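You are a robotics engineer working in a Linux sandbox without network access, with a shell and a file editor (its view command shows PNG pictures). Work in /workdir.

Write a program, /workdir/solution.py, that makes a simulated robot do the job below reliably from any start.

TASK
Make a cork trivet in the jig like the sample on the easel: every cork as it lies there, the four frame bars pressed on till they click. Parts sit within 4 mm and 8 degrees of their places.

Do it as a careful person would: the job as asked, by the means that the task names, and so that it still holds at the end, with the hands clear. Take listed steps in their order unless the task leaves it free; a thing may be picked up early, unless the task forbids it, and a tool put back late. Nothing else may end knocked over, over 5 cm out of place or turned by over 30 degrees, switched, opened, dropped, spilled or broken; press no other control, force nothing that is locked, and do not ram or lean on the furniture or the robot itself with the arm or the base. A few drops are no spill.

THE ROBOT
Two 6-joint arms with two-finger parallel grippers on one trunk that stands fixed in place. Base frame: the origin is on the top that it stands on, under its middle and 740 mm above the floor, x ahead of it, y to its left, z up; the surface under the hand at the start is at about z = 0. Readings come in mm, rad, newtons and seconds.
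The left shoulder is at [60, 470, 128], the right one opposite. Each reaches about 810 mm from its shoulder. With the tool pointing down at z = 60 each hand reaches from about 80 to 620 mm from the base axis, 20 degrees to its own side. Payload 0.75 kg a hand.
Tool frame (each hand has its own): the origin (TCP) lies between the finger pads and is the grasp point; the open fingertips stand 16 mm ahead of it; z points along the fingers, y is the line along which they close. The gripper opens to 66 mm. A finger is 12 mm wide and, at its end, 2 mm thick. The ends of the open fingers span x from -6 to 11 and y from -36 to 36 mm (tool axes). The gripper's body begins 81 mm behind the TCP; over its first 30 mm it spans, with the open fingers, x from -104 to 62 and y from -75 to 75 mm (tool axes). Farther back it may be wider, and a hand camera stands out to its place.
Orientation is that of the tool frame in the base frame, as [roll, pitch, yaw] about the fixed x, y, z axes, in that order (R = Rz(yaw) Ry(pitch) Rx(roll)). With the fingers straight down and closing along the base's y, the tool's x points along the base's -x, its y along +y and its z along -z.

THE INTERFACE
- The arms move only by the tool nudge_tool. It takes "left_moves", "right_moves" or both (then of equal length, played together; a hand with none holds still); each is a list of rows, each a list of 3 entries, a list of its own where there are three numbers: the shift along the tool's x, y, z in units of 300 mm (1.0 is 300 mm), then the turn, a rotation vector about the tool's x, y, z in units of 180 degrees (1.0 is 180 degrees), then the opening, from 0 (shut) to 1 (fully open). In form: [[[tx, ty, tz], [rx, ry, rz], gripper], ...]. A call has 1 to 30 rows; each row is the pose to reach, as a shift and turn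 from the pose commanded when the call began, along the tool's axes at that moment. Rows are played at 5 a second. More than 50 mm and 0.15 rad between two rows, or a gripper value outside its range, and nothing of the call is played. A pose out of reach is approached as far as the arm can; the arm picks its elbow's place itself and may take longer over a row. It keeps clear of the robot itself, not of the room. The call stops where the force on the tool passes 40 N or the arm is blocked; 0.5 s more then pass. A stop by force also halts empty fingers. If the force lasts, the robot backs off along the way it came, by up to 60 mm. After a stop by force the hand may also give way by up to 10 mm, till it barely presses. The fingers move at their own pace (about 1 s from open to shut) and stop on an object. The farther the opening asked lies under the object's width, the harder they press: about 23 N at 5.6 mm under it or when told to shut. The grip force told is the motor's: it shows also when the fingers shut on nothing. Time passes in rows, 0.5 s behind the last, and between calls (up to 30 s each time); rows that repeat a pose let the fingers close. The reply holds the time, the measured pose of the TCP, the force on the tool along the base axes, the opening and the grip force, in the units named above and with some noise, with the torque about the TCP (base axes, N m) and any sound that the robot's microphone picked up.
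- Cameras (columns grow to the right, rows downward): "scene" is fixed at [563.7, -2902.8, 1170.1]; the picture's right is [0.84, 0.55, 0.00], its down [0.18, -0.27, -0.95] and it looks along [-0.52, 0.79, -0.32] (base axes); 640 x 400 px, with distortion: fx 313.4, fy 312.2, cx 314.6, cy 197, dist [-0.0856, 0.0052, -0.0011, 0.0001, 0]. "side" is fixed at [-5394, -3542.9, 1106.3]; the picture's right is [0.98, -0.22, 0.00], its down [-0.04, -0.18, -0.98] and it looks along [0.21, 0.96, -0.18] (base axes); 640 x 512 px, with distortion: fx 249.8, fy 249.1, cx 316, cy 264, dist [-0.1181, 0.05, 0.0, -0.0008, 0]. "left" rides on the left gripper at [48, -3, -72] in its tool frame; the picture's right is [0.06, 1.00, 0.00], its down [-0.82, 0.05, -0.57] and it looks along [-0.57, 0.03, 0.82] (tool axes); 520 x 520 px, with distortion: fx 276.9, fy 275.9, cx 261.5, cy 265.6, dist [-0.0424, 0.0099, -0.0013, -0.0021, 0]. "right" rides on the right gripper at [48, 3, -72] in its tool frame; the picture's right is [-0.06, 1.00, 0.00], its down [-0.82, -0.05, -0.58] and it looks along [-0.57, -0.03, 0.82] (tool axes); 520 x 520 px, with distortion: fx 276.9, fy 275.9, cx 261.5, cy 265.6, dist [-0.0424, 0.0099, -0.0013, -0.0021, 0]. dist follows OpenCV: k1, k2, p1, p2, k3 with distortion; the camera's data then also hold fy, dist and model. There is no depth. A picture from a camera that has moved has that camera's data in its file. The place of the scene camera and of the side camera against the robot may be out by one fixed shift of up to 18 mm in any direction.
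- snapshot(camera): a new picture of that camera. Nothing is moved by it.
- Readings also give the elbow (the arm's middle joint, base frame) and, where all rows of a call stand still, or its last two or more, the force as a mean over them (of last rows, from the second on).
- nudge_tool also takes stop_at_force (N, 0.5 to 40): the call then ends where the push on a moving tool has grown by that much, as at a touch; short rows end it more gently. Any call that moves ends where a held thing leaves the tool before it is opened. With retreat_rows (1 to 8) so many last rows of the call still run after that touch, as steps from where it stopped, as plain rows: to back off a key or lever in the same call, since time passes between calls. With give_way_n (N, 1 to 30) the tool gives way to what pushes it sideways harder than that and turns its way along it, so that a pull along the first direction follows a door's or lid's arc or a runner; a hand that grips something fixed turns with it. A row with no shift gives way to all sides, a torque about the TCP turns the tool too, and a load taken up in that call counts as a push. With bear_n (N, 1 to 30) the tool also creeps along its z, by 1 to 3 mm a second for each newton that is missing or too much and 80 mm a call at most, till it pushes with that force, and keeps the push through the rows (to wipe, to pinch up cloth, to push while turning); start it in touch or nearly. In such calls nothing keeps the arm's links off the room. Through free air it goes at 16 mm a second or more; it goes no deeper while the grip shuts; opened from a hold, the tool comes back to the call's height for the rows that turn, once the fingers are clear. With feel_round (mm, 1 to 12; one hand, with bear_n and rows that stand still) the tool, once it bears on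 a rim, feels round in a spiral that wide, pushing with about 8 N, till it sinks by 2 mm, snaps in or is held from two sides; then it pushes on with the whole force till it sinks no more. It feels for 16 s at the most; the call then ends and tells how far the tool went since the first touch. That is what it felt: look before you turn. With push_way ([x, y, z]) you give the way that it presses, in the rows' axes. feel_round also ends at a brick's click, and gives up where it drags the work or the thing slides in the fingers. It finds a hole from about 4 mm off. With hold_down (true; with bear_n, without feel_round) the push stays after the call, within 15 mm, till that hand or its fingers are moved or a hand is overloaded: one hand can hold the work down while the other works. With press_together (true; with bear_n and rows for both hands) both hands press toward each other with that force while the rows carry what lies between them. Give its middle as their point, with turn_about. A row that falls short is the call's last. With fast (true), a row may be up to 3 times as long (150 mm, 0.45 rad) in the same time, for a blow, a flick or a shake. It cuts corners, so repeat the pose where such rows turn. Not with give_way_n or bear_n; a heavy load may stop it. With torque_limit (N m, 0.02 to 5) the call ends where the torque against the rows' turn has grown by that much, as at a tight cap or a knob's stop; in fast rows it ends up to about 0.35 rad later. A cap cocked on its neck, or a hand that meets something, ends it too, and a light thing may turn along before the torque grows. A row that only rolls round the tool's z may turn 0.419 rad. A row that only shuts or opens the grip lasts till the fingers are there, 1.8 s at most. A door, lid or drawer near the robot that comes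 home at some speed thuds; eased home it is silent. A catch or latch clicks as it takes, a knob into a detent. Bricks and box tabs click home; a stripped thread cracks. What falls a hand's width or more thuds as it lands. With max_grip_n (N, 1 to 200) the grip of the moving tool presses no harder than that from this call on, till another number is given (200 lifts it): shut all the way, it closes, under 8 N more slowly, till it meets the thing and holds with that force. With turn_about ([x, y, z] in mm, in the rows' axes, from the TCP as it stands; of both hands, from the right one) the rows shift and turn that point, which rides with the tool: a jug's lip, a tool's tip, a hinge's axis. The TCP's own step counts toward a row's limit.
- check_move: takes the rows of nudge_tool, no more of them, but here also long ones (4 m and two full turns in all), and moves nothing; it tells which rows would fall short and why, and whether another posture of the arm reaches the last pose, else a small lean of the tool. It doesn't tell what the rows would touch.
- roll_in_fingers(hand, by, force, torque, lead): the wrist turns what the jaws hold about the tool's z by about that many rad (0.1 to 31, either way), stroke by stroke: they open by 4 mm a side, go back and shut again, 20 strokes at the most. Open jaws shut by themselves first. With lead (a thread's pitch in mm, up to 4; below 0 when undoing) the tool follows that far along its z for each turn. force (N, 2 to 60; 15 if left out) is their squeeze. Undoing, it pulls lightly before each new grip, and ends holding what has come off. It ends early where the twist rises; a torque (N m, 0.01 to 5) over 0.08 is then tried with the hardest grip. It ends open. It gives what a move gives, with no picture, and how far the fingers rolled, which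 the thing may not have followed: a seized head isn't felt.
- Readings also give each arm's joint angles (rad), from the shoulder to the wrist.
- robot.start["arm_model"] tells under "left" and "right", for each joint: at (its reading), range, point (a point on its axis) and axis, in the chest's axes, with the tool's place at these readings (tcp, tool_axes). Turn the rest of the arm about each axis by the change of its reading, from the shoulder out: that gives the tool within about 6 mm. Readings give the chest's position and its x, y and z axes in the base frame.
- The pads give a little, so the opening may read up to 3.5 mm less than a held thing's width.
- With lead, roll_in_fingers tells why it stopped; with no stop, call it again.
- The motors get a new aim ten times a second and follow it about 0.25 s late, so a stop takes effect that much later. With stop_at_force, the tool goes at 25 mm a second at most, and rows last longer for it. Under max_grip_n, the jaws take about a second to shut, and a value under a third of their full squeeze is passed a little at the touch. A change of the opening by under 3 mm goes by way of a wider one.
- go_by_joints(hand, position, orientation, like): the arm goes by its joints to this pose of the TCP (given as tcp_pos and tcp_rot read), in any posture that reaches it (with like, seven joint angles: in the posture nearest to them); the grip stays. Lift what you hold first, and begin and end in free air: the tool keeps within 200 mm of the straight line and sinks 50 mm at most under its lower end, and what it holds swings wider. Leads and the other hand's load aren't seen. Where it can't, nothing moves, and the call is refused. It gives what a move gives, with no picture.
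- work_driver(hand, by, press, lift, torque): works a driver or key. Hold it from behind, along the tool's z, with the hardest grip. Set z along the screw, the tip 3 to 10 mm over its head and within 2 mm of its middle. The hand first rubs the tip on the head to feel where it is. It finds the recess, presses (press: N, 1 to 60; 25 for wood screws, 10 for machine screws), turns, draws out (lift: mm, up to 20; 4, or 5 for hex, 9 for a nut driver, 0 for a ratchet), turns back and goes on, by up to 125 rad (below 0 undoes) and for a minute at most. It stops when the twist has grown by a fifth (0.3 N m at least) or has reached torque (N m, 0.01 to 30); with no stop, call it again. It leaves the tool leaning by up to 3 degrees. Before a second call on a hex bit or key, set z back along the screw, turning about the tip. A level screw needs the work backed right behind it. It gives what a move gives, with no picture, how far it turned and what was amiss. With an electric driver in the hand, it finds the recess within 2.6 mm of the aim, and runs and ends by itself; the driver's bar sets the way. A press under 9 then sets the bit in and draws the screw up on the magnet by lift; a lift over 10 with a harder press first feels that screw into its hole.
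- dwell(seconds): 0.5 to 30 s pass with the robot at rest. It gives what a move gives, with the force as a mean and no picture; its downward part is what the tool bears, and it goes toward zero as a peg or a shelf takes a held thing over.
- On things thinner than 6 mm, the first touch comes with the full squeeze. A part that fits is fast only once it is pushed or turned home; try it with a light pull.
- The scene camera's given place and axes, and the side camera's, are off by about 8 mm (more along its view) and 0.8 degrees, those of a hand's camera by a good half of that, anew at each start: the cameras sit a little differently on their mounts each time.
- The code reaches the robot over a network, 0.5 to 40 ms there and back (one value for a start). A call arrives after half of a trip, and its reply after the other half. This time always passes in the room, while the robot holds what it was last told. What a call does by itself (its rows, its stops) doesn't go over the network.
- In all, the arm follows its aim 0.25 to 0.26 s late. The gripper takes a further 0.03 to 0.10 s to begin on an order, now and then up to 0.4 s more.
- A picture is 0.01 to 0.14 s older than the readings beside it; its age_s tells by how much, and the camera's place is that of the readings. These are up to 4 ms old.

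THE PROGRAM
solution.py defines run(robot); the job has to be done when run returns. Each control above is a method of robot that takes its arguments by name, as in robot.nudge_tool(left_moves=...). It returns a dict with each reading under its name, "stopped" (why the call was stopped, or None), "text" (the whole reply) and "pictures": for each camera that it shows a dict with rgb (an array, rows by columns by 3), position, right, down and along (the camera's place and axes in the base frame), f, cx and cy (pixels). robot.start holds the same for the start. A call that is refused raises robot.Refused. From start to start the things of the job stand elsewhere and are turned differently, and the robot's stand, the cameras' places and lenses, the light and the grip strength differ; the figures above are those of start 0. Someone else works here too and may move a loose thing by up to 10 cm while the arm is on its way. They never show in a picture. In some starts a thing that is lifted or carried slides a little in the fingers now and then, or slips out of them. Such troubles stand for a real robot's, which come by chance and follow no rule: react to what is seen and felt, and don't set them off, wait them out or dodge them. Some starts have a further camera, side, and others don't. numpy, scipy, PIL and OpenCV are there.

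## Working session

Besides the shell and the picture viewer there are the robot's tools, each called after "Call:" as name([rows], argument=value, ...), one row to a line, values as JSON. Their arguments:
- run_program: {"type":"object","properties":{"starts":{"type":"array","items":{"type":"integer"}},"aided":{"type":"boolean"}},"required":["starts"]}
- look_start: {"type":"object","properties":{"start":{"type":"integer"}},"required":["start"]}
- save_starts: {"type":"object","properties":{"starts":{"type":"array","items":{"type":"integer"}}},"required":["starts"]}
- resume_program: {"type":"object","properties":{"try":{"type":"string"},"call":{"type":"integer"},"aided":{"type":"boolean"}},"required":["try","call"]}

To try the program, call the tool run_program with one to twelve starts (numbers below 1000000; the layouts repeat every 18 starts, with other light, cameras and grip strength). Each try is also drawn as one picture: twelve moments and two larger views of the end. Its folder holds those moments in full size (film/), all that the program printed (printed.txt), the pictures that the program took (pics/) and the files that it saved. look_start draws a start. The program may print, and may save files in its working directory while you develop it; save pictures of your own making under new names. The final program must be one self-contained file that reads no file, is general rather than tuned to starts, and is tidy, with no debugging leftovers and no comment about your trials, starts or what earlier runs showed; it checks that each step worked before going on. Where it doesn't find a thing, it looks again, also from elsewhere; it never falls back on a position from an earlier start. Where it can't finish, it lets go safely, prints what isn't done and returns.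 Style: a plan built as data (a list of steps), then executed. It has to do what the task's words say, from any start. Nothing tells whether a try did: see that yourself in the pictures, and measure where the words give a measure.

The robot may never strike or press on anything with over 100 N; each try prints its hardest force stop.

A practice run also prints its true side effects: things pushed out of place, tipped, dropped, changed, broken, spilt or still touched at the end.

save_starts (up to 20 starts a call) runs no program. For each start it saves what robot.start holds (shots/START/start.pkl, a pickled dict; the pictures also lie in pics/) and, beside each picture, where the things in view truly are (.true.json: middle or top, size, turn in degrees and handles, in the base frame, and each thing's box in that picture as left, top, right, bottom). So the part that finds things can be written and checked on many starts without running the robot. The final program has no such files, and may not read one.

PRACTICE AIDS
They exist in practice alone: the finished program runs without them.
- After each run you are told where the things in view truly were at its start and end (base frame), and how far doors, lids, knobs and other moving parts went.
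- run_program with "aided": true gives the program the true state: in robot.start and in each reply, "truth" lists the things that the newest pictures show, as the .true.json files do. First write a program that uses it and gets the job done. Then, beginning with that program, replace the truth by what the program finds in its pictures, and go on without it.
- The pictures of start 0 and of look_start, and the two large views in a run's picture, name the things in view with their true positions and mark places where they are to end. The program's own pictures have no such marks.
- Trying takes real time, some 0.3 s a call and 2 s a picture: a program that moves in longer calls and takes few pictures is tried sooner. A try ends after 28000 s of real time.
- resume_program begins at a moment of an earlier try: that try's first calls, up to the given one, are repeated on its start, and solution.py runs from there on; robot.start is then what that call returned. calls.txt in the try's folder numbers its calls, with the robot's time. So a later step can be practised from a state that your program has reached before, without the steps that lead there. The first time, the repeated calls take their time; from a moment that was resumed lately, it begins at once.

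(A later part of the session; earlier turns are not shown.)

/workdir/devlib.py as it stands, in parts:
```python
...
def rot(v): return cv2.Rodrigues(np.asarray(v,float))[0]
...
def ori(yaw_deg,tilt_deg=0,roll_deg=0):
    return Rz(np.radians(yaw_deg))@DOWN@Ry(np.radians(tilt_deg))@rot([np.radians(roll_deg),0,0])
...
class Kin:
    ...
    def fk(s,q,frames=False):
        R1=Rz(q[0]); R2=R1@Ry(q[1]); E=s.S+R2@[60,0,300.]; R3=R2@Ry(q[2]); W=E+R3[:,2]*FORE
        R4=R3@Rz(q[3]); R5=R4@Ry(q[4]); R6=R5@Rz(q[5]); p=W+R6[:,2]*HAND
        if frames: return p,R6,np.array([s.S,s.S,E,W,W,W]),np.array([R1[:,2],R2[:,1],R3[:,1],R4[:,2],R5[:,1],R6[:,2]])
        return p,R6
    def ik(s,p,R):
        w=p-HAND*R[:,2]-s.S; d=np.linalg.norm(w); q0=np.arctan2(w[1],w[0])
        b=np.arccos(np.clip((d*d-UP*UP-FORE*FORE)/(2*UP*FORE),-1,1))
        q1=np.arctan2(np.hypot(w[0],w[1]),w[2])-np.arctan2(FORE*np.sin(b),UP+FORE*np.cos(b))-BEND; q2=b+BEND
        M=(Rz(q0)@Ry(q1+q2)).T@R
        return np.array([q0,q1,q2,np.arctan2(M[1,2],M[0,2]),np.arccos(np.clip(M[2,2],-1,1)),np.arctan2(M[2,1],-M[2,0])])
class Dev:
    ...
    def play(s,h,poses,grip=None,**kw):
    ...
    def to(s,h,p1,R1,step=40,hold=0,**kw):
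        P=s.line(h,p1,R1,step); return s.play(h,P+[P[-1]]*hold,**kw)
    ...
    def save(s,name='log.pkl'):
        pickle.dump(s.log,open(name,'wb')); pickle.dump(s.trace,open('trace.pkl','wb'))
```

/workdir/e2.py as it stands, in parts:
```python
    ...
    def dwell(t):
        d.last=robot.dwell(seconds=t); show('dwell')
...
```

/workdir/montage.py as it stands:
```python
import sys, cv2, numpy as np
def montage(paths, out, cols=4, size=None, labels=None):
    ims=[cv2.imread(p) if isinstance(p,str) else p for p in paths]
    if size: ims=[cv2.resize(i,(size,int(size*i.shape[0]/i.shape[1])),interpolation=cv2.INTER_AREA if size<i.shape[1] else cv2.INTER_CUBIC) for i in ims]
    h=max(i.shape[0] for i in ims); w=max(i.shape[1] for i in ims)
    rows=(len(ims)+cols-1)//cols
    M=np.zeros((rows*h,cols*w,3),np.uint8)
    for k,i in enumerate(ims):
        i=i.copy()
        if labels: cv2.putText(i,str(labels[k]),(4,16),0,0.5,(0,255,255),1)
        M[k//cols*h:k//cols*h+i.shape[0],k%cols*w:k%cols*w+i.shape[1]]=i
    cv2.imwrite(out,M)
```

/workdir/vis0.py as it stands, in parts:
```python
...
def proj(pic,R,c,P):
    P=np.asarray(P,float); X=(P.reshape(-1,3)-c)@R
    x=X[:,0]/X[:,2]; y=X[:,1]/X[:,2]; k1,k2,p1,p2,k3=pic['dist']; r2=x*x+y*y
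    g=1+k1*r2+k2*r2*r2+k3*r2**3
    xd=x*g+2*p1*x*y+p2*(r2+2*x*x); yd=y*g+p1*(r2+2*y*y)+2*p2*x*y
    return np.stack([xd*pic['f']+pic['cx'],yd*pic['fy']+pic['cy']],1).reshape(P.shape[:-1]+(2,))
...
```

View /workdir/v/a.png

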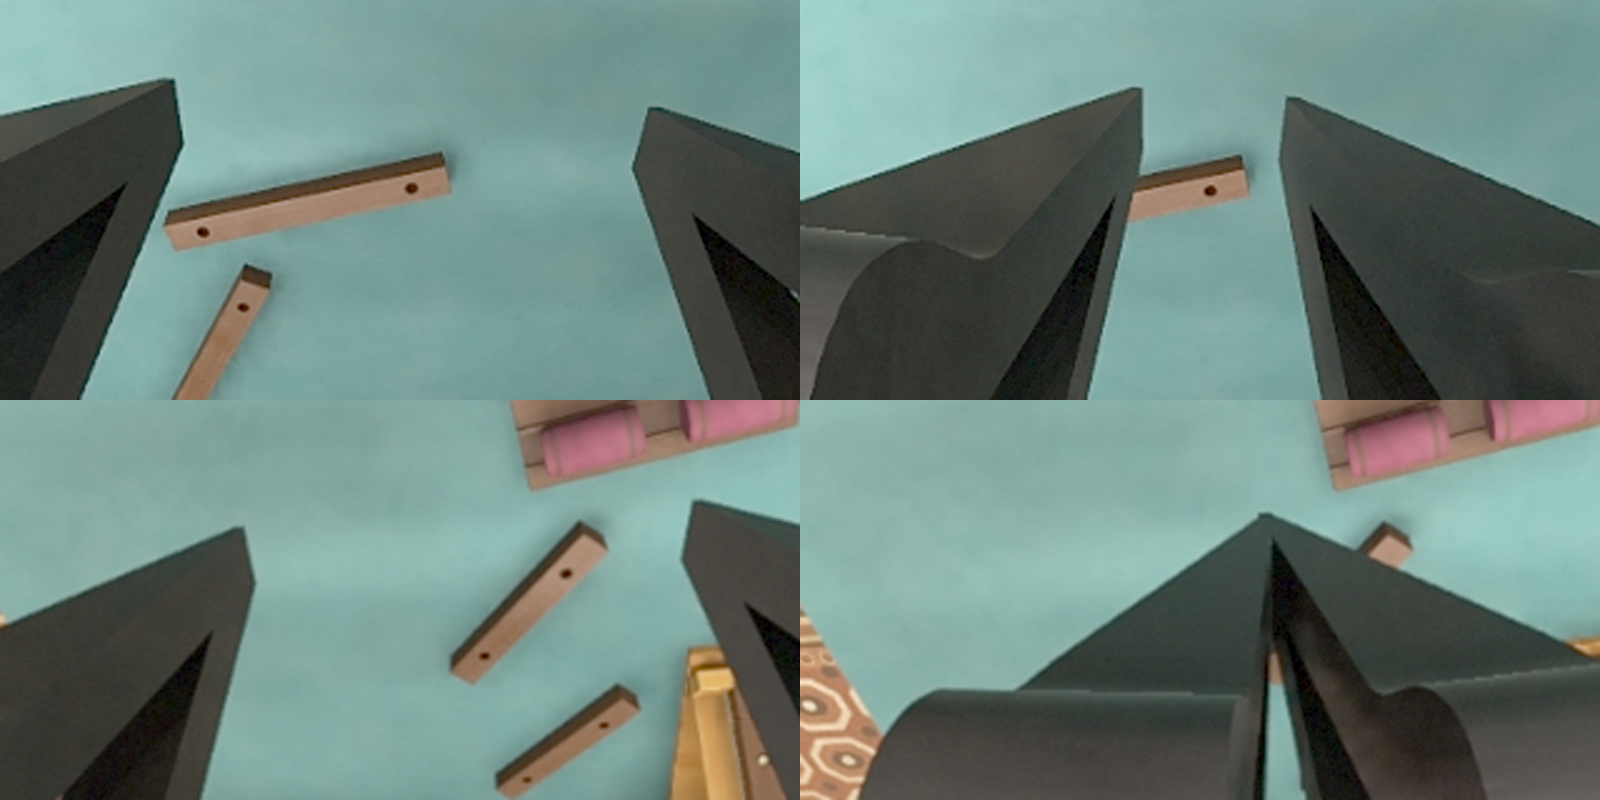

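```bash
cd /workdir; cat > a8.py <<'E'
from vis0 import *
from devlib import rot,rotvec
MOUNT={'left':([47.5,-3,-71.5],[-28.08,-26.43,83.67]),'right':([47.5,3,-71.7],[-26.89,-28.52,90.24])}
def fedges(g,op):
    xa,xb,t0,ox,oy,ix,iy,y0,sc=g; P=[];T=[];N=[];kind=[]
    for s in (-1,1):
        y=op/2*sc+y0
        for k,(a,d,ts,n) in enumerate((([xa,s*(y+t0),16],[ox,s*oy,-1],np.arange(2,26,1.5),[1,0,.5]),([xb,s*y,16],[-ix,s*iy,-1],np.arange(2,30,1.5),[0,-s,0]),([xb,s*y,16],[1,0,0],np.arange(1.5,10,.75),[0,-s,0]))):
            for t in ts: P.append(np.array(a)+np.array(d)*t);T.append(d);N.append(n);kind.append(k)
    return np.array(P),np.array(T,float),np.array(N,float),np.array(kind)
def find(pic,img,R,c,P,T,N,r):
    u=proj(pic,R,c,P); t=proj(pic,R,c,P+T*.1)-u; t/=np.linalg.norm(t,axis=1)[:,None]; n=np.c_[-t[:,1],t[:,0]]
    n*=np.sign(((proj(pic,R,c,P+N*.1)-u)*n).sum(1))[:,None]
    s=np.arange(-r-4,r+4.01,.5); S=(u[:,None]+n[:,None]*s[None,:,None]).astype(np.float32)
    v=cv2.remap(img,S[...,0],S[...,1],cv2.INTER_LINEAR).max(2)
    g=v[:,10:-6]-v[:,6:-10]; sc=g/(v[:,3:-13]+15)*(v[:,3:-13]<70)
    k=np.clip(sc.argmax(1),1,sc.shape[1]-2); i=np.arange(len(P)); a,b,cc=g[i,k-1],g[i,k],g[i,k+1]
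    ok=(sc[i,k]>.5)&(b>=a)&(b>=cc)
    off=s[8:-8][k]+.25*(a-cc)/np.minimum(a-2*b+cc,-1e-6)
    return ok,u+n*off[:,None],n
L=[e for e in pickle.load(open('runs/005_start8/log.pkl','rb')) if e['tag']=='grip']
pts={0:[(169.2,201.6),(173.2,227.2),(100,216.8),(132,330),(360,212.8),(353.2,237.2),(420,231.2),(383.2,330)],3:[(236.8,205.2),(237.2,230),(100,250),(214.8,330),(294.8,208.8),(291.6,234),(420,260.4),(308.8,330)]}
def f(x):
    R=rot(np.radians(MOUNT['left'][1]));c=MOUNT['left'][0]+x[:3];r=[];xa,xb,ox,oy,ix,iy=x[3:]
    for i,U in pts.items():
        pic=L[i]['pic'];y=L[i]['read']['left_opening']/2;U=np.array(U)
        for s,u in ((-1,U[:4]),(1,U[4:])):
            a=np.array([xa,s*y,16]);b=np.array([xb,s*y,16]); r+=list((proj(pic,R,c,[a,b])-u[:2]).ravel())
            for p,d,w in ((a+[0,s,0],[ox,s*oy,-1],u[2]),(b,[-ix,s*iy,-1],u[3])):
                e=proj(pic,R,c,[p,p+20*np.array(d)]);t=e[1]-e[0];t/=np.linalg.norm(t);r.append(t[0]*(w-e[0])[1]-t[1]*(w-e[0])[0])
    return np.r_[r,xa+xb]
o=least_squares(f,[0,0,0,6,-6,.36,.3,.36,.03]);print(o.x,np.abs(o.fun).max())
g=np.array([o.x[3],o.x[4],1,*o.x[5:],0,1])
groups=[]
for s in range(18):
    st=pickle.load(open(f'shots/{s}/start.pkl','rb'))
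    for h in ('left','right'):
        ims=[(st['pictures'][h],st[h+'_opening'])]
        if s in (8,12): ims+=[(e['pic'],e['read'][h+'_opening']) for e in pickle.load(open(f'runs/005_start{s}/log.pkl','rb')) if e['tag']=='grip' and e['hand']==h and e['read'][h+'_opening']>10]
        groups.append(dict(s=s,h=h,ims=ims,x=np.zeros(6)))
def pose(G,x): return rot(x[3:]/1000)@rot(np.radians(MOUNT[G['h']][1])),MOUNT[G['h']][0]+x[:3]
def resid(G,x,g):
    R,c=pose(G,x)
    return np.concatenate([((proj(pic,R,c,fedges(g,op)[0][ok])-tg[ok])*n[ok]).sum(1) for (pic,op),(ok,tg,n) in zip(G['ims'],G['m'])])
def measure(G,r):
    G['m']=[find(pic,cv2.GaussianBlur(pic['rgb'].astype(np.float32),(0,0),.5),*pose(G,G['x']),*fedges(g,op)[:3],r) for pic,op in G['ims']]
SIG=np.array([4,4,4,8,8,8.])
for G in groups:
    for r in (20,10,5,3):
        measure(G,r); G['x']=least_squares(lambda x:np.r_[resid(G,x,g),.3*x/SIG],G['x'],loss='cauchy',f_scale=r/6).x
from scipy.sparse import lil_matrix
for it in range(2):
    for G in groups: measure(G,2)
    def F(z): return np.concatenate([np.r_[resid(G,z[9+6*i:15+6*i],z[:9]),.3*z[9+6*i:15+6*i]/SIG] for i,G in enumerate(groups)]+[[30*(z[0]+z[1])]])
    z=np.r_[g,np.concatenate([G['x'] for G in groups])]; S=lil_matrix((len(F(z)),len(z))); S[:,:9]=1;k=0
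    for i,G in enumerate(groups): n=len(resid(G,G['x'],g))+6; S[k:k+n,9+6*i:15+6*i]=1;k+=n
    o=least_squares(F,z,jac_sparsity=S,loss='soft_l1',f_scale=.3,x_scale='jac',max_nfev=25); g=o.x[:9]
    for i,G in enumerate(groups): G['x']=o.x[9+6*i:15+6*i]
    print(np.round(g,3))
X=np.array([G['x'] for G in groups]); print(X[::2].mean(0),X[1::2].mean(0),X.std(0))
for G in groups:
    r=resid(G,G['x'],g)
    if G['s'] in (0,1,8,12): print(G['s'],G['h'],G['x'],len(r),np.median(np.abs(r)).round(2))
E
time python3 a8.py
```

```text
[-4.65 -0.88 -1.99  4.9  -4.9   0.19  0.49  0.41  0.11] 0.6487801129061097
[ 5.03 -5.03  1.75  0.2   0.44  0.36  0.1  -0.01  1.01]
[ 5.   -5.    1.92  0.2   0.43  0.36  0.1  -0.01  1.01]
[ -3.49  -1.49   0.22  -5.48   1.19 -11.38] [ -1.66  -0.88  -0.29   5.24 -11.08  -7.73] [ 4.62  4.45  5.53  8.55 25.26 34.86]
0 left [-0.06 -5.16 -1.07 -5.23  0.38 -5.55] 83 0.07
0 right [-7.27 -1.79  5.08 -0.35 -7.23 -2.62] 77 0.07
1 left [ -3.6    0.55   0.5   -7.44   0.93 -11.14] 88 0.08
1 right [-4.94 -2.06  4.38  2.5  -4.63 -2.13] 79 0.08
8 left [-4.22 -0.86 -3.39 -0.38  1.38 -1.06] 456 0.11
8 right [ 1.9  -7.94 -6.41  9.88 -5.06 10.46] 428 0.2
12 left [-6.26  0.96  3.14 -9.    3.18 -5.51] 402 0.11
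12 right [-2.13 -0.45  0.09 -1.7  -8.25 -3.67] 437 0.14
real	0m17.911s
user	0m17.792s
sys	0m0.178s
```

```bash
cd /workdir; cat > a9.py <<'E'
from vis0 import *
for s in (8,12):
    T=pickle.load(open(f'runs/005_start{s}/trace.pkl','rb'))
    for h in ('left','right'):
        t=[x for x in T if x[0]==h]; D=[];Ld=[]
        for a,b in zip(t,t[1:]):
            if len(b[2])>2 and np.allclose(b[2][-1],b[2][-2]): D.append(b[3]-a[3]);Ld.append(b[2][-1]-b[3])
        D=np.array(D)*1000;Ld=np.array(Ld)*1000
        print(s,h,' | '.join(f'{Ld[D[:,j]>15,j].mean():.1f}±{Ld[D[:,j]>15,j].std():.1f} {Ld[D[:,j]<-15,j].mean():.1f}±{Ld[D[:,j]<-15,j].std():.1f}' for j in range(6)))
E
python3 a9.py
cat > e5.py <<'E'
def run(robot):
    d=Dev(robot); rng=np.random.default_rng(2)
    d.to('left',[200,330,250],ori(0))
    h='right';K=d.K[h]; D=np.array([[4,16,5,4,4,4.]]*2)/1000
    TOL=np.array([.6,1,1.2,1.5,1.2,3])/1000
    def pulse(qs,learn=True):
        q=d.q(h); e=qs-q; s=np.sign(e)*(np.abs(e)>TOL); i=(s>0).astype(int); j=np.arange(6)
        ql=qs+s*D[i,j]
        d.play(h,[K.fk(ql)]*2+[K.fk(qs)])
        e2=qs-d.q(h)
        D[i,j]=np.clip(D[i,j]+.6*s*e2*(np.abs(e)<.03),0,.04)
        return e2
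    for p0,R0 in (([260,0,90],ori(0)),([250,-250,90],ori(60)),([300,20,80],ori(-80,0,10))):
        d.to(h,p0,R0)
        for k in range(5):
            p=np.array(p0)+rng.uniform(-1,1,3)*[4,4,15]; qs=K.ik(p,R0); out=[]
            for it in range(4):
                e=pulse(qs); out.append(d.pose(h)[0]-p)
            d.last=robot.dwell(seconds=1.5); out.append(d.pose(h)[0]-p)
            print(*[np.round(x,1) for x in out],np.round(e*1000,1))
        print(D*1000)
    d.save()
E
cat devlib.py e5.py > solution.py
```

```text
8 left 4.1±1.3 -0.7±1.8 | 6.7±4.6 -29.3±5.1 | 4.5±4.8 -8.0±7.1 | -7.5±2.1 -10.3±1.9 | 3.6±4.4 -3.6±4.1 | 5.1±2.8 -0.5±2.7
8 right 1.6±2.2 -3.8±1.7 | 14.3±4.1 -28.6±4.3 | 3.9±5.6 -9.0±5.3 | 6.6±2.4 2.6±3.1 | 3.6±4.3 -2.0±4.7 | 3.4±3.2 -5.9±3.3
12 left 4.0±2.0 -0.8±1.8 | 5.3±7.9 -30.7±8.2 | 5.4±6.0 -4.2±12.3 | -4.3±2.7 -9.8±2.7 | 1.8±7.1 -5.9±4.6 | 6.1±3.8 -1.3±3.2
12 right -0.5±2.2 -4.0±1.9 | 10.9±5.1 -26.8±4.1 | 7.2±7.3 -8.0±9.6 | 11.2±2.0 6.1±2.7 | 4.5±6.5 -1.2±5.0 | -0.6±3.3 -6.6±1.4
```

Call:
run_program(starts=[8])

```text
start 8: the program ran to its end; ended at 108 s after 79 calls; force stops 0; side effects: none; picture: runs/007_start8/film.png
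truly, at the start (base frame, mm): red cork middle [294.0, -273.0, 18.0], turned 10.0 degrees; red cork middle [283.0, -210.0, 18.0], turned 10.0 degrees; red cork middle [239.0, -283.0, 18.0], turned 10.0 degrees; red cork middle [228.0, -220.0, 18.0], turned 10.0 degrees; long frame bar middle [377.0, 302.0, 8.0], turned -76.0 degrees; long frame bar middle [500.0, 236.0, 8.0], turned 153.0 degrees; short frame bar middle [517.0, -281.0, 8.0], turned 46.0 degrees; short frame bar middle [397.0, -306.0, 8.0], turned 50.0 degrees; sample trivet middle [518.0, -108.0, 98.0], turned -88.0 degrees; trivet board middle [270.0, 0.0, 12.0], turned -90.0 degrees; cork rest middle [196.0, 246.0, 5.0], turned -92.0 degrees; cork rest middle [262.0, -247.0, 5.0], turned -80.0 degrees
truly, at the end (base frame, mm): red cork middle [294.0, -273.0, 18.0], turned 10.0 degrees; red cork middle [283.0, -210.0, 18.0], turned 10.0 degrees; red cork middle [239.0, -283.0, 18.0], turned 10.0 degrees; red cork middle [228.0, -220.0, 18.0], turned 10.0 degrees; long frame bar middle [377.0, 302.0, 8.0], turned -76.0 degrees; long frame bar middle [500.0, 236.0, 8.0], turned 153.0 degrees; short frame bar middle [517.0, -281.0, 8.0], turned 46.0 degrees; short frame bar middle [397.0, -306.0, 8.0], turned 50.0 degrees; trivet board middle [270.0, 0.0, 12.0], turned -90.0 degrees; sample trivet middle [518.0, -108.0, 98.0], turned -88.0 degrees; cork rest middle [196.0, 246.0, 5.0], turned -92.0 degrees; cork rest middle [262.0, -247.0, 5.0], turned -80.0 degrees
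[-0.8 -1.6 -0.9] [ 0.5 -0.1 -0.1] [-0.3 -0.9  0.2] [-0.2 -1.2  0.6] [ 0.1 -1.   1. ] [-0.3  0.9  0.3  2.2 -6.4 -0.2]
[ 0.8 -1.3  0. ] [0.7 0.1 0. ] [ 1.  -0.2 -0.1] [ 0.2 -0.1 -0.1] [ 0.6 -0.4 -0.3] [ 0.1 -1.1  1.7  0.6 -2.1 -0.6]
[ 0.1  0.3 -2.9] [ 0.6 -0.6 -3.5] [-0.3 -0.6 -2.9] [ 0.5 -0.1 -2.3] [ 0.6 -0.1 -2.3] [-0.3 -4.1 -0.9  3.3  2.5  0.6]
[ 0.4 -0.6 -0.6] [ 0.7 -0.5  1. ] [0.3 0.3 1. ] [1.  1.1 1.2] [1.1 0.9 1.1] [-0.2 -0.4  4.9  3.3  0.9 -0.5]
[ 0.  -0.3 -2.8] [ 0.2 -0.4  0.3] [ 1.2 -0.1  1.3] [ 0.5 -1.1 -0.2] [ 0.7 -0.8  0.2] [ 0.5  0.9 -2.1  3.3 -1.3  0.3]
[[ 3.43 29.14 10.59  4.   13.16  2.84]
 [ 2.68 17.62  6.49 24.08  2.59  5.34]]
[0.4 0.2 4.4] [0.3 0.1 1.6] [0.9 0.4 0. ] [ 0.3 -0.8  0.1] [ 0.3 -0.5  0.1] [ 3.1  1.4 -1.2 -0.7 -0.4  2.8]
[ 0.8  0.9 -0.7] [-0.1  0.   0.3] [ 0.2 -0.3  0.3] [-0.8  0.8 -0.6] [-0.8  0.7 -0.6] [-3.2 -2.6  0.7 -1.4 -0.3  2.9]
[0.2 1.5 2.4] [0.9 1.5 1.5] [-0.4 -0.4 -0.4] [ 0.7  0.6 -0.3] [ 0.7  0.6 -0.1] [ 0.6 -1.3  0.5  0.   3.9  3.9]
[-0.1 -0.1 -0.6] [-0.   0.   0.4] [-0.2  0.4  0.1] [-0.1 -0.5  0.2] [-0.1 -0.4  0.3] [-0.6  0.7 -0.1  2.2 -2.3  1.7]
[-0.2  0.4  0.6] [-0.1 -0.9 -1.5] [0.4 1.4 1.8] [-0.5 -0.5 -0.4] [-0.5 -0.5 -0.3] [ 0.2  1.1 -3.  -0.5  1.8 -3.2]
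[[ 0.   14.   12.46  6.54  6.35  0.  ]
 [ 7.48 22.3   3.85 18.85  8.28 14.  ]]
[-0.9  0.8 -2.5] [-0.4  0.8 -5.1] [-0.1 -2.1 -5.8] [-0.2  0.7 -4.4] [ 0.1  0.7 -4.1] [-1.9 -8.3  1.1  2.7  3.8  2.3]
[ 0.   0.7 -1. ] [-0.6  0.8 -1.2] [-0.7 -0.3 -0.2] [1.6 0.6 4. ] [1.5 0.8 3.7] [ -0.5  -2.2  18.5   6.9 -10.7  -0.2]
[-1.2  1.5  5.7] [ 0.6  0.1 -1.8] [-0.2 -1.2 -7.3] [0.9 2.4 3.1] [0.8 1.8 1.8] [-1.1 -1.2 13.7  1.3  0.2 -0.4]
[-0.5  1.5  0.7] [0.1 0.1 0.5] [-0.5 -1.8 -1.4] [0.9 2.5 4.7] [0.9 2.2 4.2] [-0.5  1.3 14.  -0.5 -0.4  0. ]
[-0.1 -1.3  1.2] [1.9 1.1 0.2] [-0.5 -0.4  1.6] [0.8 0.5 2.9] [0.7 0.4 2.5] [-0.8  1.5  7.6  4.2 -3.3  0.6]
[[ 3.37 32.17  0.    2.41 12.49  0.  ]
 [ 1.13  7.64 27.11 22.86  3.98 10.09]]
```

```bash
cd /workdir; cat >> devlib.py <<'E'
    def jump(s,h,p,R):
        s.last=s.r.go_by_joints(hand=h,position=[float(x) for x in p],orientation=[float(x) for x in Rot.from_matrix(R).as_euler('xyz')]); s.cmd[h]=(np.array(p,float),R)
        return s.last
E
cat > e6.py <<'E'
def run(robot):
    d=Dev(robot); h='right';K=d.K[h]
    r=d.jump('left',[200,330,250],ori(0)); print(r['text'][:200])
    print(robot.check_move(right_moves=[[[-2,0,0],[0,0,0],1]])['text'])
    for p0 in ([250,-200,100],[270,20,80]):
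        d.jump(h,p0,ori(0)); q0=K.ik(*d.cmd[h]); print('lead',1000*(q0-d.q(h)),d.last['clock'])
        for j,st,n in ((0,1,10),(1,3,12),(2,2,12),(4,2,8)):
            qc=q0.copy(); out=[]; ref=d.q(h)
            for sg in [1]*n+[-1]*(2*n)+[1]*n:
                qc[j]+=sg*st/1000; d.play(h,[K.fk(qc)]); out.append(np.r_[qc[j]-q0[j],d.q(h)-q0]*1000)
            out=np.array(out); print('joint',j); print(' c',' '.join(f'{x:5.0f}' for x in out[:,0])); print(' q',' '.join(f'{x:5.1f}' for x in out[:,1+j])); print(' others ptp',np.ptp(out[:,1:],axis=0))
E
cat devlib.py e6.py > solution.py
```

```text
(no output)
```

Call:
run_program(starts=[8])

```text
start 8: the program ran to its end; ended at 248 s after 340 calls; force stops 0; side effects: none; picture: runs/008_start8/film.png
truly, at the start (base frame, mm): red cork middle [294.0, -273.0, 18.0], turned 10.0 degrees; red cork middle [283.0, -210.0, 18.0], turned 10.0 degrees; red cork middle [239.0, -283.0, 18.0], turned 10.0 degrees; red cork middle [228.0, -220.0, 18.0], turned 10.0 degrees; long frame bar middle [377.0, 302.0, 8.0], turned -76.0 degrees; long frame bar middle [500.0, 236.0, 8.0], turned 153.0 degrees; short frame bar middle [517.0, -281.0, 8.0], turned 46.0 degrees; short frame bar middle [397.0, -306.0, 8.0], turned 50.0 degrees; sample trivet middle [518.0, -108.0, 98.0], turned -88.0 degrees; trivet board middle [270.0, 0.0, 12.0], turned -90.0 degrees; cork rest middle [196.0, 246.0, 5.0], turned -92.0 degrees; cork rest middle [262.0, -247.0, 5.0], turned -80.0 degrees
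truly, at the end (base frame, mm): long frame bar middle [377.0, 302.0, 8.0], turned -76.0 degrees; long frame bar middle [500.0, 236.0, 8.0], turned 153.0 degrees; short frame bar middle [517.0, -281.0, 8.0], turned 46.0 degrees; short frame bar middle [397.0, -306.0, 8.0], turned 50.0 degrees; trivet board middle [270.0, 0.0, 12.0], turned -90.0 degrees; cork rest middle [196.0, 246.0, 5.0], turned -92.0 degrees; sample trivet middle [518.0, -108.0, 98.0], turned -88.0 degrees; cork rest middle [262.0, -247.0, 5.0], turned -80.0 degrees
.0  10.7   8.9   6.9   6.6   6.6   3.8   3.9  -6.4  -8.0  -8.0  -8.3  -8.3  -8.3  -8.3  -8.7  -8.7  -3.8  -3.8  -3.8  -3.3
 others ptp [ 2.84  3.02  4.01  5.   24.29  5.48]
lead [  1.77  -2.86 -18.89   0.83   7.29   4.27] 126.2
joint 0
 c     1     2     3     4     5     6     7     8     9    10     9     8     7     6     5     4     3     2     1     0    -1    -2    -3    -4    -5    -6    -7    -8    -9   -10    -9    -8    -7    -6    -5    -4    -3    -2    -1     0
 q  -1.2  -0.2   0.1   2.0   2.3   2.3   5.1   5.6   7.4   7.6   7.5   7.6   7.3   7.5   7.8   6.6   6.5   5.7   4.1   2.8   2.3   1.0   0.8  -0.3  -1.2  -2.0  -2.3  -2.5  -3.4  -5.9  -6.0  -6.0  -6.2  -6.2  -5.9  -5.8  -4.0  -3.8  -1.6  -1.5
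 others ptp [13.99  7.75 10.55  1.88  8.08  5.  ]
joint 1
 c     3     6     9    12    15    18    21    24    27    30    33    36    33    30    27    24    21    18    15    12     9     6     3     0    -3    -6    -9   -12   -15   -18   -21   -24   -27   -30   -33   -36   -33   -30   -27   -24   -21   -18   -15   -12    -9    -6    -3     0
 q  14.8  13.3  15.6  14.0  19.5  20.2  33.6  34.1  34.5  33.4  44.3  44.4  44.7  44.2  45.2  45.6  45.5  45.1  45.8  45.6  45.5  45.6  45.3  44.1  43.8  43.6  42.1  41.6  36.0  35.7  29.2  28.3  22.4  22.6  20.5  12.7  12.4  12.4  11.8  13.0  12.3  12.2  12.5  11.1  11.1  11.0  11.6  10.9
 others ptp [ 2.76 34.85 14.    7.28 14.78  8.  ]
joint 2
 c     2     4     6     8    10    12    14    16    18    20    22    24    22    20    18    16    14    12    10     8     6     4     2     0    -2    -4    -6    -8   -10   -12   -14   -16   -18   -20   -22   -24   -22   -20   -18   -16   -14   -12   -10    -8    -6    -4    -2     0
 q   8.3   9.5   9.8   7.2  14.8  14.5  14.7  15.7  15.9  17.1  20.7  21.7  22.8  20.6  21.3  20.3  21.0  19.8  19.6  19.8  20.1  15.3  14.4  12.5   6.5   2.1   0.1   1.8   1.1   0.1   0.6  -3.3  -5.5  -4.1  -3.6  -9.6 -10.8 -12.5 -11.2  -8.6  -8.4  -6.4  -4.0  -3.1   0.3   3.8   1.4   2.3
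 others ptp [ 1.36  6.63 35.29  3.07  9.99  3.16]
joint 4
 c     2     4     6     8    10    12    14    16    14    12    10     8     6     4     2     0    -2    -4    -6    -8   -10   -12   -14   -16   -14   -12   -10    -8    -6    -4    -2     0
 q   3.1   3.1   2.8   5.1   2.6   5.1  14.6  13.6  15.1  16.3  14.8   6.3   5.7   5.7   6.3   4.2   1.3   1.0   0.4  -4.7  -4.5  -3.9 -10.0  -9.5 -14.5 -14.3 -14.3 -15.0 -14.8 -12.6  -4.2  -3.8
 others ptp [ 1.37  3.16  8.02  3.22 31.27  3.16]
```

```bash
cd /workdir; cat $(ls -d runs/* | tail -1)/printed.txt | head -30
```

```text
clock: 1.4
left_tcp_pos: [202.7, 327.9, 247.4]
left_tcp_rot: [3.133, -0.007, 3.141]
left_ft_force: [8.5, -6.7, 4.9]
left_ft_torque: [-0.22, -0.24, -0.06]
left_opening: 66.1
left_finger_force: 0.0
left
right hand would fall short: row 1 (row 1: the arm is stretched; short by 537.0 mm and 0.0 rad; no clear posture reaches the last pose from here)
lead [  0.79 -34.09   3.91   1.37  -2.75   2.03] 3.5
joint 0
 c     1     2     3     4     5     6     7     8     9    10     9     8     7     6     5     4     3     2     1     0    -1    -2    -3    -4    -5    -6    -7    -8    -9   -10    -9    -8    -7    -6    -5    -4    -3    -2    -1     0
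 q   0.4   3.3   3.5   3.6   3.4   5.0   5.2   5.7   6.0   5.8   6.0   6.0   6.0   6.0   5.0   4.0   4.9   4.3   2.7   2.7   0.2   0.2  -2.3  -2.3  -2.5  -4.9  -5.1  -5.3  -8.6  -8.6  -8.9  -8.9  -8.9  -8.4  -8.6  -7.9  -7.7  -6.2  -4.7  -4.5
 others ptp [14.89 10.11  3.03  5.82  3.49 11.16]
joint 1
 c     3     6     9    12    15    18    21    24    27    30    33    36    33    30    27    24    21    18    15    12     9     6     3     0    -3    -6    -9   -12   -15   -18   -21   -24   -27   -30   -33   -36   -33   -30   -27   -24   -21   -18   -15   -12    -9    -6    -3     0
 q  21.0  21.8  21.6  21.9  21.8  22.1  22.1  24.9  25.2  30.2  32.4  39.5  39.8  39.8  39.2  39.2  39.3  39.7  39.5  39.1  38.3  37.9  37.4  36.0  28.5  28.5  27.6  19.3  19.4  18.6  11.8  10.6   9.1   2.5  -0.1  -1.2  -2.4  -2.6  -2.7  -2.7  -3.4  -4.0  -4.1  -3.5  -3.1  -4.3   1.7   1.8
 others ptp [ 5.49 44.07  4.03  6.93  8.95  7.18]
joint 2
 c     2     4     6     8    10    12    14    16    18    20    22    24    22    20    18    16    14    12    10     8     6     4     2     0    -2    -4    -6    -8   -10   -12   -14   -16   -18   -20   -22   -24   -22   -20   -18   -16   -14   -12   -10    -8    -6    -4    -2     0
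 q   4.3   4.2   4.9   6.4   5.9   9.8  10.9  11.2  15.8  18.3  19.2  20.3  20.4  21.4  20.5  21.3  21.1  20.1  19.4  18.6  15.4  13.2  13.6  12.4   9.3   9.8   7.7   0.6  -0.5  -0.2  -3.0  -3.8  -7.0  -6.8  -9.5 -11.0 -11.3 -11.7 -12.4 -12.5  -9.4 -10.3  -9.8  -8.6  -6.6  -7.5  -5.6  -1.3
 others ptp [ 3.24  7.71 33.85  6.07  6.77  3.95]
joint 4
 c     2     4     6     8    10    12    14    16    14    12    10     8     6     4     2     0    -2    -4    -6    -8   -10   -12   -14   -16   -14   -12   -10    -8    -6    -4    -2     0
 q  -0.2   0.3   5.0   5.0   8.1   8.0   7.6  15.6  15.5  15.0  11.0  11.0  10.7   8.9   6.9   6.6   6.6   3.8   3.9  -6.4  -8.0  -8.0  -8.3  -8.3  -8.3  -8.3  -8.7  -8.7  -3.8  -3.8  -3.8  -3.3
 others ptp [ 2.84  3.02  4.01  5.   24.29  5.48]
lead [  1.77  -2.86 -18.89   0.83   7.29   4.27] 126.2
joint 0
 c     1     2     3     4     5     6     7     8     9    10     9     8     7     6     5     4     3     2     1     0    -1    -2    -3    -4    -5    -6    -7    -8    -9   -10    -9    -8    -7    -6    -5    -4    -3    -2    -1     0
 q  -1.2  -0.2   0.1   2.0   2.3   2.3   5.1   5.6   7.4   7.6   7.5   7.6   7.3   7.5   7.8   6.6   6.5   5.7   4.1   2.8   2.3   1.0   0.8  -0.3  -1.2  -2.0  -2.3  -2.5  -3.4  -5.9  -6.0  -6.0  -6.2  -6.2  -5.9  -5.8  -4.0  -3.8  -1.6  -1.5
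```

```bash
cd /workdir; cat > e6.py <<'E'
def run(robot):
    d=Dev(robot); h='right';K=d.K[h]
    r=d.jump('left',[200,330,250],ori(0))
    for p0 in ([250,-200,100],[270,20,80]):
        d.jump(h,p0,ori(0)); 
        for i in range(2): d.play(h,[K.fk(d.q(h))]*2)
        q0=d.q(h); tog=1
        for j,st,n in ((0,1,8),(2,2,10),(4,2,7)):
            qc=q0.copy(); out=[]; ref=d.q(h)
            for sg in [1]*n+[-1]*(2*n)+[1]*n:
                tog=-tog; qc[j]+=sg*st/1000; d.play(h,[K.fk(qc+[0,tog*.006,0,0,0,0])]); out.append(np.r_[qc[j]-q0[j],d.q(h)-q0]*1000)
            out=np.array(out); print('joint',j); print(' c',' '.join(f'{x:4.0f}' for x in out[:,0])); print(' q',' '.join(f'{x:4.0f}' for x in out[:,1+j])); print(' others ptp',np.ptp(out[:,1:],axis=0))
E
cat devlib.py e6.py > solution.py
```

```text
(no output)
```

Call:
run_program(starts=[3])

```text
start 3: the program ran to its end; ended at 153 s after 207 calls; force stops 0; side effects: none; picture: runs/009_start3/film.png
truly, at the start (base frame, mm): pale cork middle [233.0, 286.0, 18.0], turned -7.0 degrees; red cork middle [332.0, -212.0, 18.0], turned -31.0 degrees; pale cork middle [241.0, 349.0, 18.0], turned -7.0 degrees; pale cork middle [249.0, 413.0, 18.0], turned -7.0 degrees; red cork middle [365.0, -157.0, 18.0], turned -31.0 degrees; pale cork middle [258.0, 476.0, 18.0], turned -7.0 degrees; pale cork middle [178.0, 293.0, 18.0], turned -7.0 degrees; red cork middle [284.0, -183.0, 18.0], turned -31.0 degrees; pale cork middle [186.0, 356.0, 18.0], turned -7.0 degrees; pale cork middle [194.0, 420.0, 18.0], turned -7.0 degrees; red cork middle [317.0, -128.0, 18.0], turned -31.0 degrees; pale cork middle [202.0, 483.0, 18.0], turned -7.0 degrees; gold capped cork middle [112.0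, 66.0, 14.0], turned 77.0 degrees; long frame bar middle [345.0, 438.0, 8.0], turned -93.0 degrees; long frame bar middle [532.0, 349.0, 8.0], turned 59.0 degrees; short frame bar middle [355.0, -47.0, 8.0], turned -85.0 degrees
truly, at the end (base frame, mm): pale cork middle [233.0, 286.0, 18.0], turned -7.0 degrees; red cork middle [332.0, -212.0, 18.0], turned -31.0 degrees; pale cork middle [241.0, 349.0, 18.0], turned -7.0 degrees; pale cork middle [249.0, 413.0, 18.0], turned -7.0 degrees; red cork middle [365.0, -157.0, 18.0], turned -31.0 degrees; pale cork middle [258.0, 476.0, 18.0], turned -7.0 degrees; pale cork middle [178.0, 293.0, 18.0], turned -7.0 degrees; red cork middle [284.0, -183.0, 18.0], turned -31.0 degrees; pale cork middle [186.0, 356.0, 18.0], turned -7.0 degrees; pale cork middle [194.0, 420.0, 18.0], turned -7.0 degrees; red cork middle [317.0, -128.0, 18.0], turned -31.0 degrees; pale cork middle [202.0, 483.0, 18.0], turned -7.0 degrees; long frame bar middle [345.0, 438.0, 8.0], turned -93.0 degrees; long frame bar middle [532.0, 349.0, 8.0], turned 59.0 degrees; short frame bar middle [355.0, -47.0, 8.0], turned -85.0 degrees; short frame bar middle [508.0, -245.0, 8.0], turned -40.0 degrees
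joint 0
 c    1    2    3    4    5    6    7    8    7    6    5    4    3    2    1    0   -1   -2   -3   -4   -5   -6   -7   -8   -7   -6   -5   -4   -3   -2   -1    0
 q    0    0    1    1    0    5    7    7    7    6    7    7    1    2    3    2    1    2    1   -2   -1   -3   -6   -8   -8   -8   -7   -7   -6   -2   -0    0
 others ptp [15.39 10.09  6.94  7.06  5.85 11.21]
joint 2
 c    2    4    6    8   10   12   14   16   18   20   18   16   14   12   10    8    6    4    2    0   -2   -4   -6   -8  -10  -12  -14  -16  -18  -20  -18  -16  -14  -12  -10   -8   -6   -4   -2    0
 q    7    6    6    7    7   11   14   16   17   22   23   23   23   22   22   22   22   19   17   15   10    8    2    2    0   -0   -1   -1   -7   -9  -10  -10  -10  -10  -10   -6   -5   -1    1    3
 others ptp [ 8.36  1.94 33.61  7.68  7.48 10.63]
joint 4
 c    2    4    6    8   10   12   14   12   10    8    6    4    2    0   -2   -4   -6   -8  -10  -12  -14  -12  -10   -8   -6   -4   -2    0
 q    0    0    6    4   10    9   12   12   12    8    9    4    5    0    2    2    1   -0   -1   -5  -11  -12   -8   -7   -6   -6   -5   -3
 others ptp [ 3.31  2.33  2.34  7.47 24.79  8.97]
joint 0
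 c    1    2    3    4    5    6    7    8    7    6    5    4    3    2    1    0   -1   -2   -3   -4   -5   -6   -7   -8   -7   -6   -5   -4   -3   -2   -1    0
 q   -0   -0   -0    1    3    2    3    6    6    6    5    4    4    2    3    1   -1   -1   -3   -3   -3   -6   -7   -9   -9   -9   -9   -7   -7   -6   -5   -3
 others ptp [14.71 21.05 11.66  2.57  8.8   6.02]
joint 2
 c    2    4    6    8   10   12   14   16   18   20   18   16   14   12   10    8    6    4    2    0   -2   -4   -6   -8  -10  -12  -14  -16  -18  -20  -18  -16  -14  -12  -10   -8   -6   -4   -2    0
 q    5    4    4    2    5   16   16   18   19   20   21   20   20   19   19   17   11    9   -4   -4   -6   -6   -4   -5  -10  -11  -12  -13  -13  -18  -23  -18  -17  -11   -9   -5   -3   -3   -3    1
 others ptp [ 3.63  3.38 43.65  6.87 14.08  5.45]
joint 4
 c    2    4    6    8   10   12   14   12   10    8    6    4    2    0   -2   -4   -6   -8  -10  -12  -14  -12  -10   -8   -6   -4   -2    0
 q    5    5    5    5   10    8   13   14   15   11   12    7    7    2    3   -6   -1  -11  -11  -13  -15  -14   -9   -5   -3   -3   -1    2
 others ptp [ 1.64  3.16  7.91  2.92 29.46  2.83]
```

```bash
cd /workdir; cat $(ls -d runs/* | tail -1)/printed.txt | head -12
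```

```text
joint 0
 c    1    2    3    4    5    6    7    8    7    6    5    4    3    2    1    0   -1   -2   -3   -4   -5   -6   -7   -8   -7   -6   -5   -4   -3   -2   -1    0
 q    0    0    1    1    0    5    7    7    7    6    7    7    1    2    3    2    1    2    1   -2   -1   -3   -6   -8   -8   -8   -7   -7   -6   -2   -0    0
 others ptp [15.39 10.09  6.94  7.06  5.85 11.21]
joint 2
 c    2    4    6    8   10   12   14   16   18   20   18   16   14   12   10    8    6    4    2    0   -2   -4   -6   -8  -10  -12  -14  -16  -18  -20  -18  -16  -14  -12  -10   -8   -6   -4   -2    0
 q    7    6    6    7    7   11   14   16   17   22   23   23   23   22   22   22   22   19   17   15   10    8    2    2    0   -0   -1   -1   -7   -9  -10  -10  -10  -10  -10   -6   -5   -1    1    3
 others ptp [ 8.36  1.94 33.61  7.68  7.48 10.63]
joint 4
 c    2    4    6    8   10   12   14   12   10    8    6    4    2    0   -2   -4   -6   -8  -10  -12  -14  -12  -10   -8   -6   -4   -2    0
 q    0    0    6    4   10    9   12   12   12    8    9    4    5    0    2    2    1   -0   -1   -5  -11  -12   -8   -7   -6   -6   -5   -3
 others ptp [ 3.31  2.33  2.34  7.47 24.79  8.97]
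```

```bash
cd /workdir; cat > e6.py <<'E'
def run(robot):
    d=Dev(robot); h='right';K=d.K[h]; rng=np.random.default_rng(0)
    r=d.jump('left',[200,330,250],ori(0))
    D=np.array([2.5,19,6,3,4,4])/1000
    for p0 in ([250,-200,80],[250,20,70]):
        p0=np.array(p0,float); R=ori(0); d.jump(h,p0,R); q0=K.ik(p0,R)
        for name,jit,n,hold in (('same',0,3,0),('jit',2,3,0),('jit slow',2,8,0),('jit hold',2,3,3)):
            E=[];Q=[]
            for i in range(10):
                p=p0+rng.uniform(-jit,jit,3); 
                d.to(h,p+[0,0,35],R); d.to(h,p,R,step=35/n+.01,hold=hold); E.append(d.pose(h)[0]-p);Q.append(1000*(d.q(h)-K.ik(p,R)))
            print(name,np.mean(E,0),np.std(E,0),np.mean(Q,0),np.std(Q,0))
        for name,nrow,rel in (('pulse2',2,0),('pulse3',3,0),('pulse2 norelax',2,1),('pulse4 .5',4,.5)):
            E=[];Q=[]
            for i in range(16):
                p=p0+rng.uniform(-2,2,3); qs=K.ik(p,R); e=qs-d.q(h); s=np.clip(e/.001,-1,1)
                d.play(h,[K.fk(qs+s*D)]*nrow+[K.fk(qs+s*D*rel)]); E.append(d.pose(h)[0]-p);Q.append(1000*(d.q(h)-qs)*np.sign(e))
            print(name,np.mean(E,0),np.std(E,0),np.mean(Q,0),np.std(Q,0))
E
cat devlib.py e6.py > solution.py
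```

```text
(no output)
```

Call:
run_program(starts=[3])

```text
start 3: the program ran to its end; ended at 348 s after 291 calls; force stops 0; side effects: none; picture: runs/010_start3/film.png
truly, at the start (base frame, mm): pale cork middle [233.0, 286.0, 18.0], turned -7.0 degrees; red cork middle [332.0, -212.0, 18.0], turned -31.0 degrees; pale cork middle [241.0, 349.0, 18.0], turned -7.0 degrees; pale cork middle [249.0, 413.0, 18.0], turned -7.0 degrees; red cork middle [365.0, -157.0, 18.0], turned -31.0 degrees; pale cork middle [258.0, 476.0, 18.0], turned -7.0 degrees; pale cork middle [178.0, 293.0, 18.0], turned -7.0 degrees; red cork middle [284.0, -183.0, 18.0], turned -31.0 degrees; pale cork middle [186.0, 356.0, 18.0], turned -7.0 degrees; pale cork middle [194.0, 420.0, 18.0], turned -7.0 degrees; red cork middle [317.0, -128.0, 18.0], turned -31.0 degrees; pale cork middle [202.0, 483.0, 18.0], turned -7.0 degrees; gold capped cork middle [112.0, 66.0, 14.0], turned 77.0 degrees; long frame bar middle [345.0, 438.0, 8.0], turned -93.0 degrees; long frame bar middle [532.0, 349.0, 8.0], turned 59.0 degrees; short frame bar middle [355.0, -47.0, 8.0], turned -85.0 degrees
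truly, at the end (base frame, mm): pale cork middle [233.0, 286.0, 18.0], turned -7.0 degrees; red cork middle [332.0, -212.0, 18.0], turned -31.0 degrees; pale cork middle [241.0, 349.0, 18.0], turned -7.0 degrees; pale cork middle [249.0, 413.0, 18.0], turned -7.0 degrees; red cork middle [365.0, -157.0, 18.0], turned -31.0 degrees; pale cork middle [258.0, 476.0, 18.0], turned -7.0 degrees; pale cork middle [178.0, 293.0, 18.0], turned -7.0 degrees; red cork middle [284.0, -183.0, 18.0], turned -31.0 degrees; pale cork middle [186.0, 356.0, 18.0], turned -7.0 degrees; pale cork middle [194.0, 420.0, 18.0], turned -7.0 degrees; red cork middle [317.0, -128.0, 18.0], turned -31.0 degrees; pale cork middle [202.0, 483.0, 18.0], turned -7.0 degrees; long frame bar middle [345.0, 438.0, 8.0], turned -93.0 degrees; long frame bar middle [532.0, 349.0, 8.0], turned 59.0 degrees; short frame bar middle [355.0, -47.0, 8.0], turned -85.0 degrees; short frame bar middle [508.0, -245.0, 8.0], turned -40.0 degrees
same [ 0.41 -0.1   0.75] [0.45 0.59 0.71] [-0.3   0.04 -2.92 -1.68  4.28  0.62] [1.21 2.16 2.41 1.27 2.56 1.74]
jit [-0.21 -0.34  1.15] [0.96 0.75 0.89] [ 0.41 -2.44 -1.35 -0.92  4.93  0.56] [1.99 3.9  3.72 0.39 2.71 2.62]
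jit slow [-0.06  0.13  0.81] [0.5  0.64 0.43] [ 0.92 -0.36 -2.63 -1.05  4.29  1.17] [1.6  1.59 2.74 0.01 1.73 2.26]
jit hold [0.01 0.33 0.94] [0.82 0.68 0.56] [ 0.66  0.26 -3.93 -0.23  5.35  0.45] [2.62 1.69 2.88 0.88 2.16 2.93]
pulse2 [-1.31 -2.   -3.37] [0.54 0.87 1.28] [-0.66 -5.57 -2.93 -0.06 -0.03  0.79] [1.63 4.41 5.38 1.98 3.06 2.72]
pulse3 [-0.9  -0.95 -3.06] [0.68 0.75 1.5 ] [ 0.   -7.55 -1.61  0.72  0.32  0.22] [2.16 6.09 2.77 1.95 3.07 2.88]
pulse2 norelax [-1.16 -1.07 -4.28] [0.81 0.88 2.13] [ 1.35 -6.5  -2.52  0.91  0.83  2.1 ] [ 2.21 10.6   3.47  2.55  2.56  2.77]
pulse4 .5 [-1.22 -1.13 -3.78] [0.64 0.7  1.25] [ 0.6  -8.89 -1.21  1.41  1.66  1.38] [2.75 3.65 3.52 2.13 2.23 3.26]
same [-0.79 -1.16 -2.99] [0.92 1.15 1.77] [-0.87  5.56  0.27  3.96  4.81 -4.28] [1.95 2.31 7.39 0.88 4.15 2.65]
jit [ 0.06 -1.35 -4.12] [0.88 1.45 3.34] [-2.51  9.33 -2.57  3.92  6.68 -6.52] [1.46 4.44 8.46 0.72 4.1  1.64]
jit slow [-0.19 -0.86 -4.02] [0.47 0.49 2.57] [-1.63  9.59 -3.42  3.7   5.9  -4.99] [0.58 4.4  2.73 0.59 1.77 1.25]
jit hold [-0.95 -1.26 -6.42] [0.79 1.27 3.46] [-0.47 12.06  0.37  3.42  3.38 -3.81] [1.35 4.96 7.3  0.41 3.85 1.76]
pulse2 [-1.08 -2.53 -8.35] [0.65 0.81 1.73] [  0.16 -10.89  -5.64   3.47   0.97   0.41] [1.1  3.58 8.54 0.87 3.34 1.92]
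pulse3 [-1.17 -2.02 -9.22] [0.84 0.67 3.03] [ -0.02 -14.32  -0.64   3.38   0.45   0.04] [1.49 5.07 7.32 1.74 3.24 2.07]
pulse2 norelax [-1.28 -1.99 -8.74] [0.79 0.87 2.96] [ -0.09 -13.79  -1.4    3.22   1.14   0.89] [1.35 4.47 6.53 1.74 3.46 2.41]
pulse4 .5 [-0.65 -1.73 -6.45] [0.73 0.69 2.37] [ 0.78 -9.76  0.04  2.87  1.79  0.16] [1.23 3.65 5.61 2.37 2.97 1.98]
```

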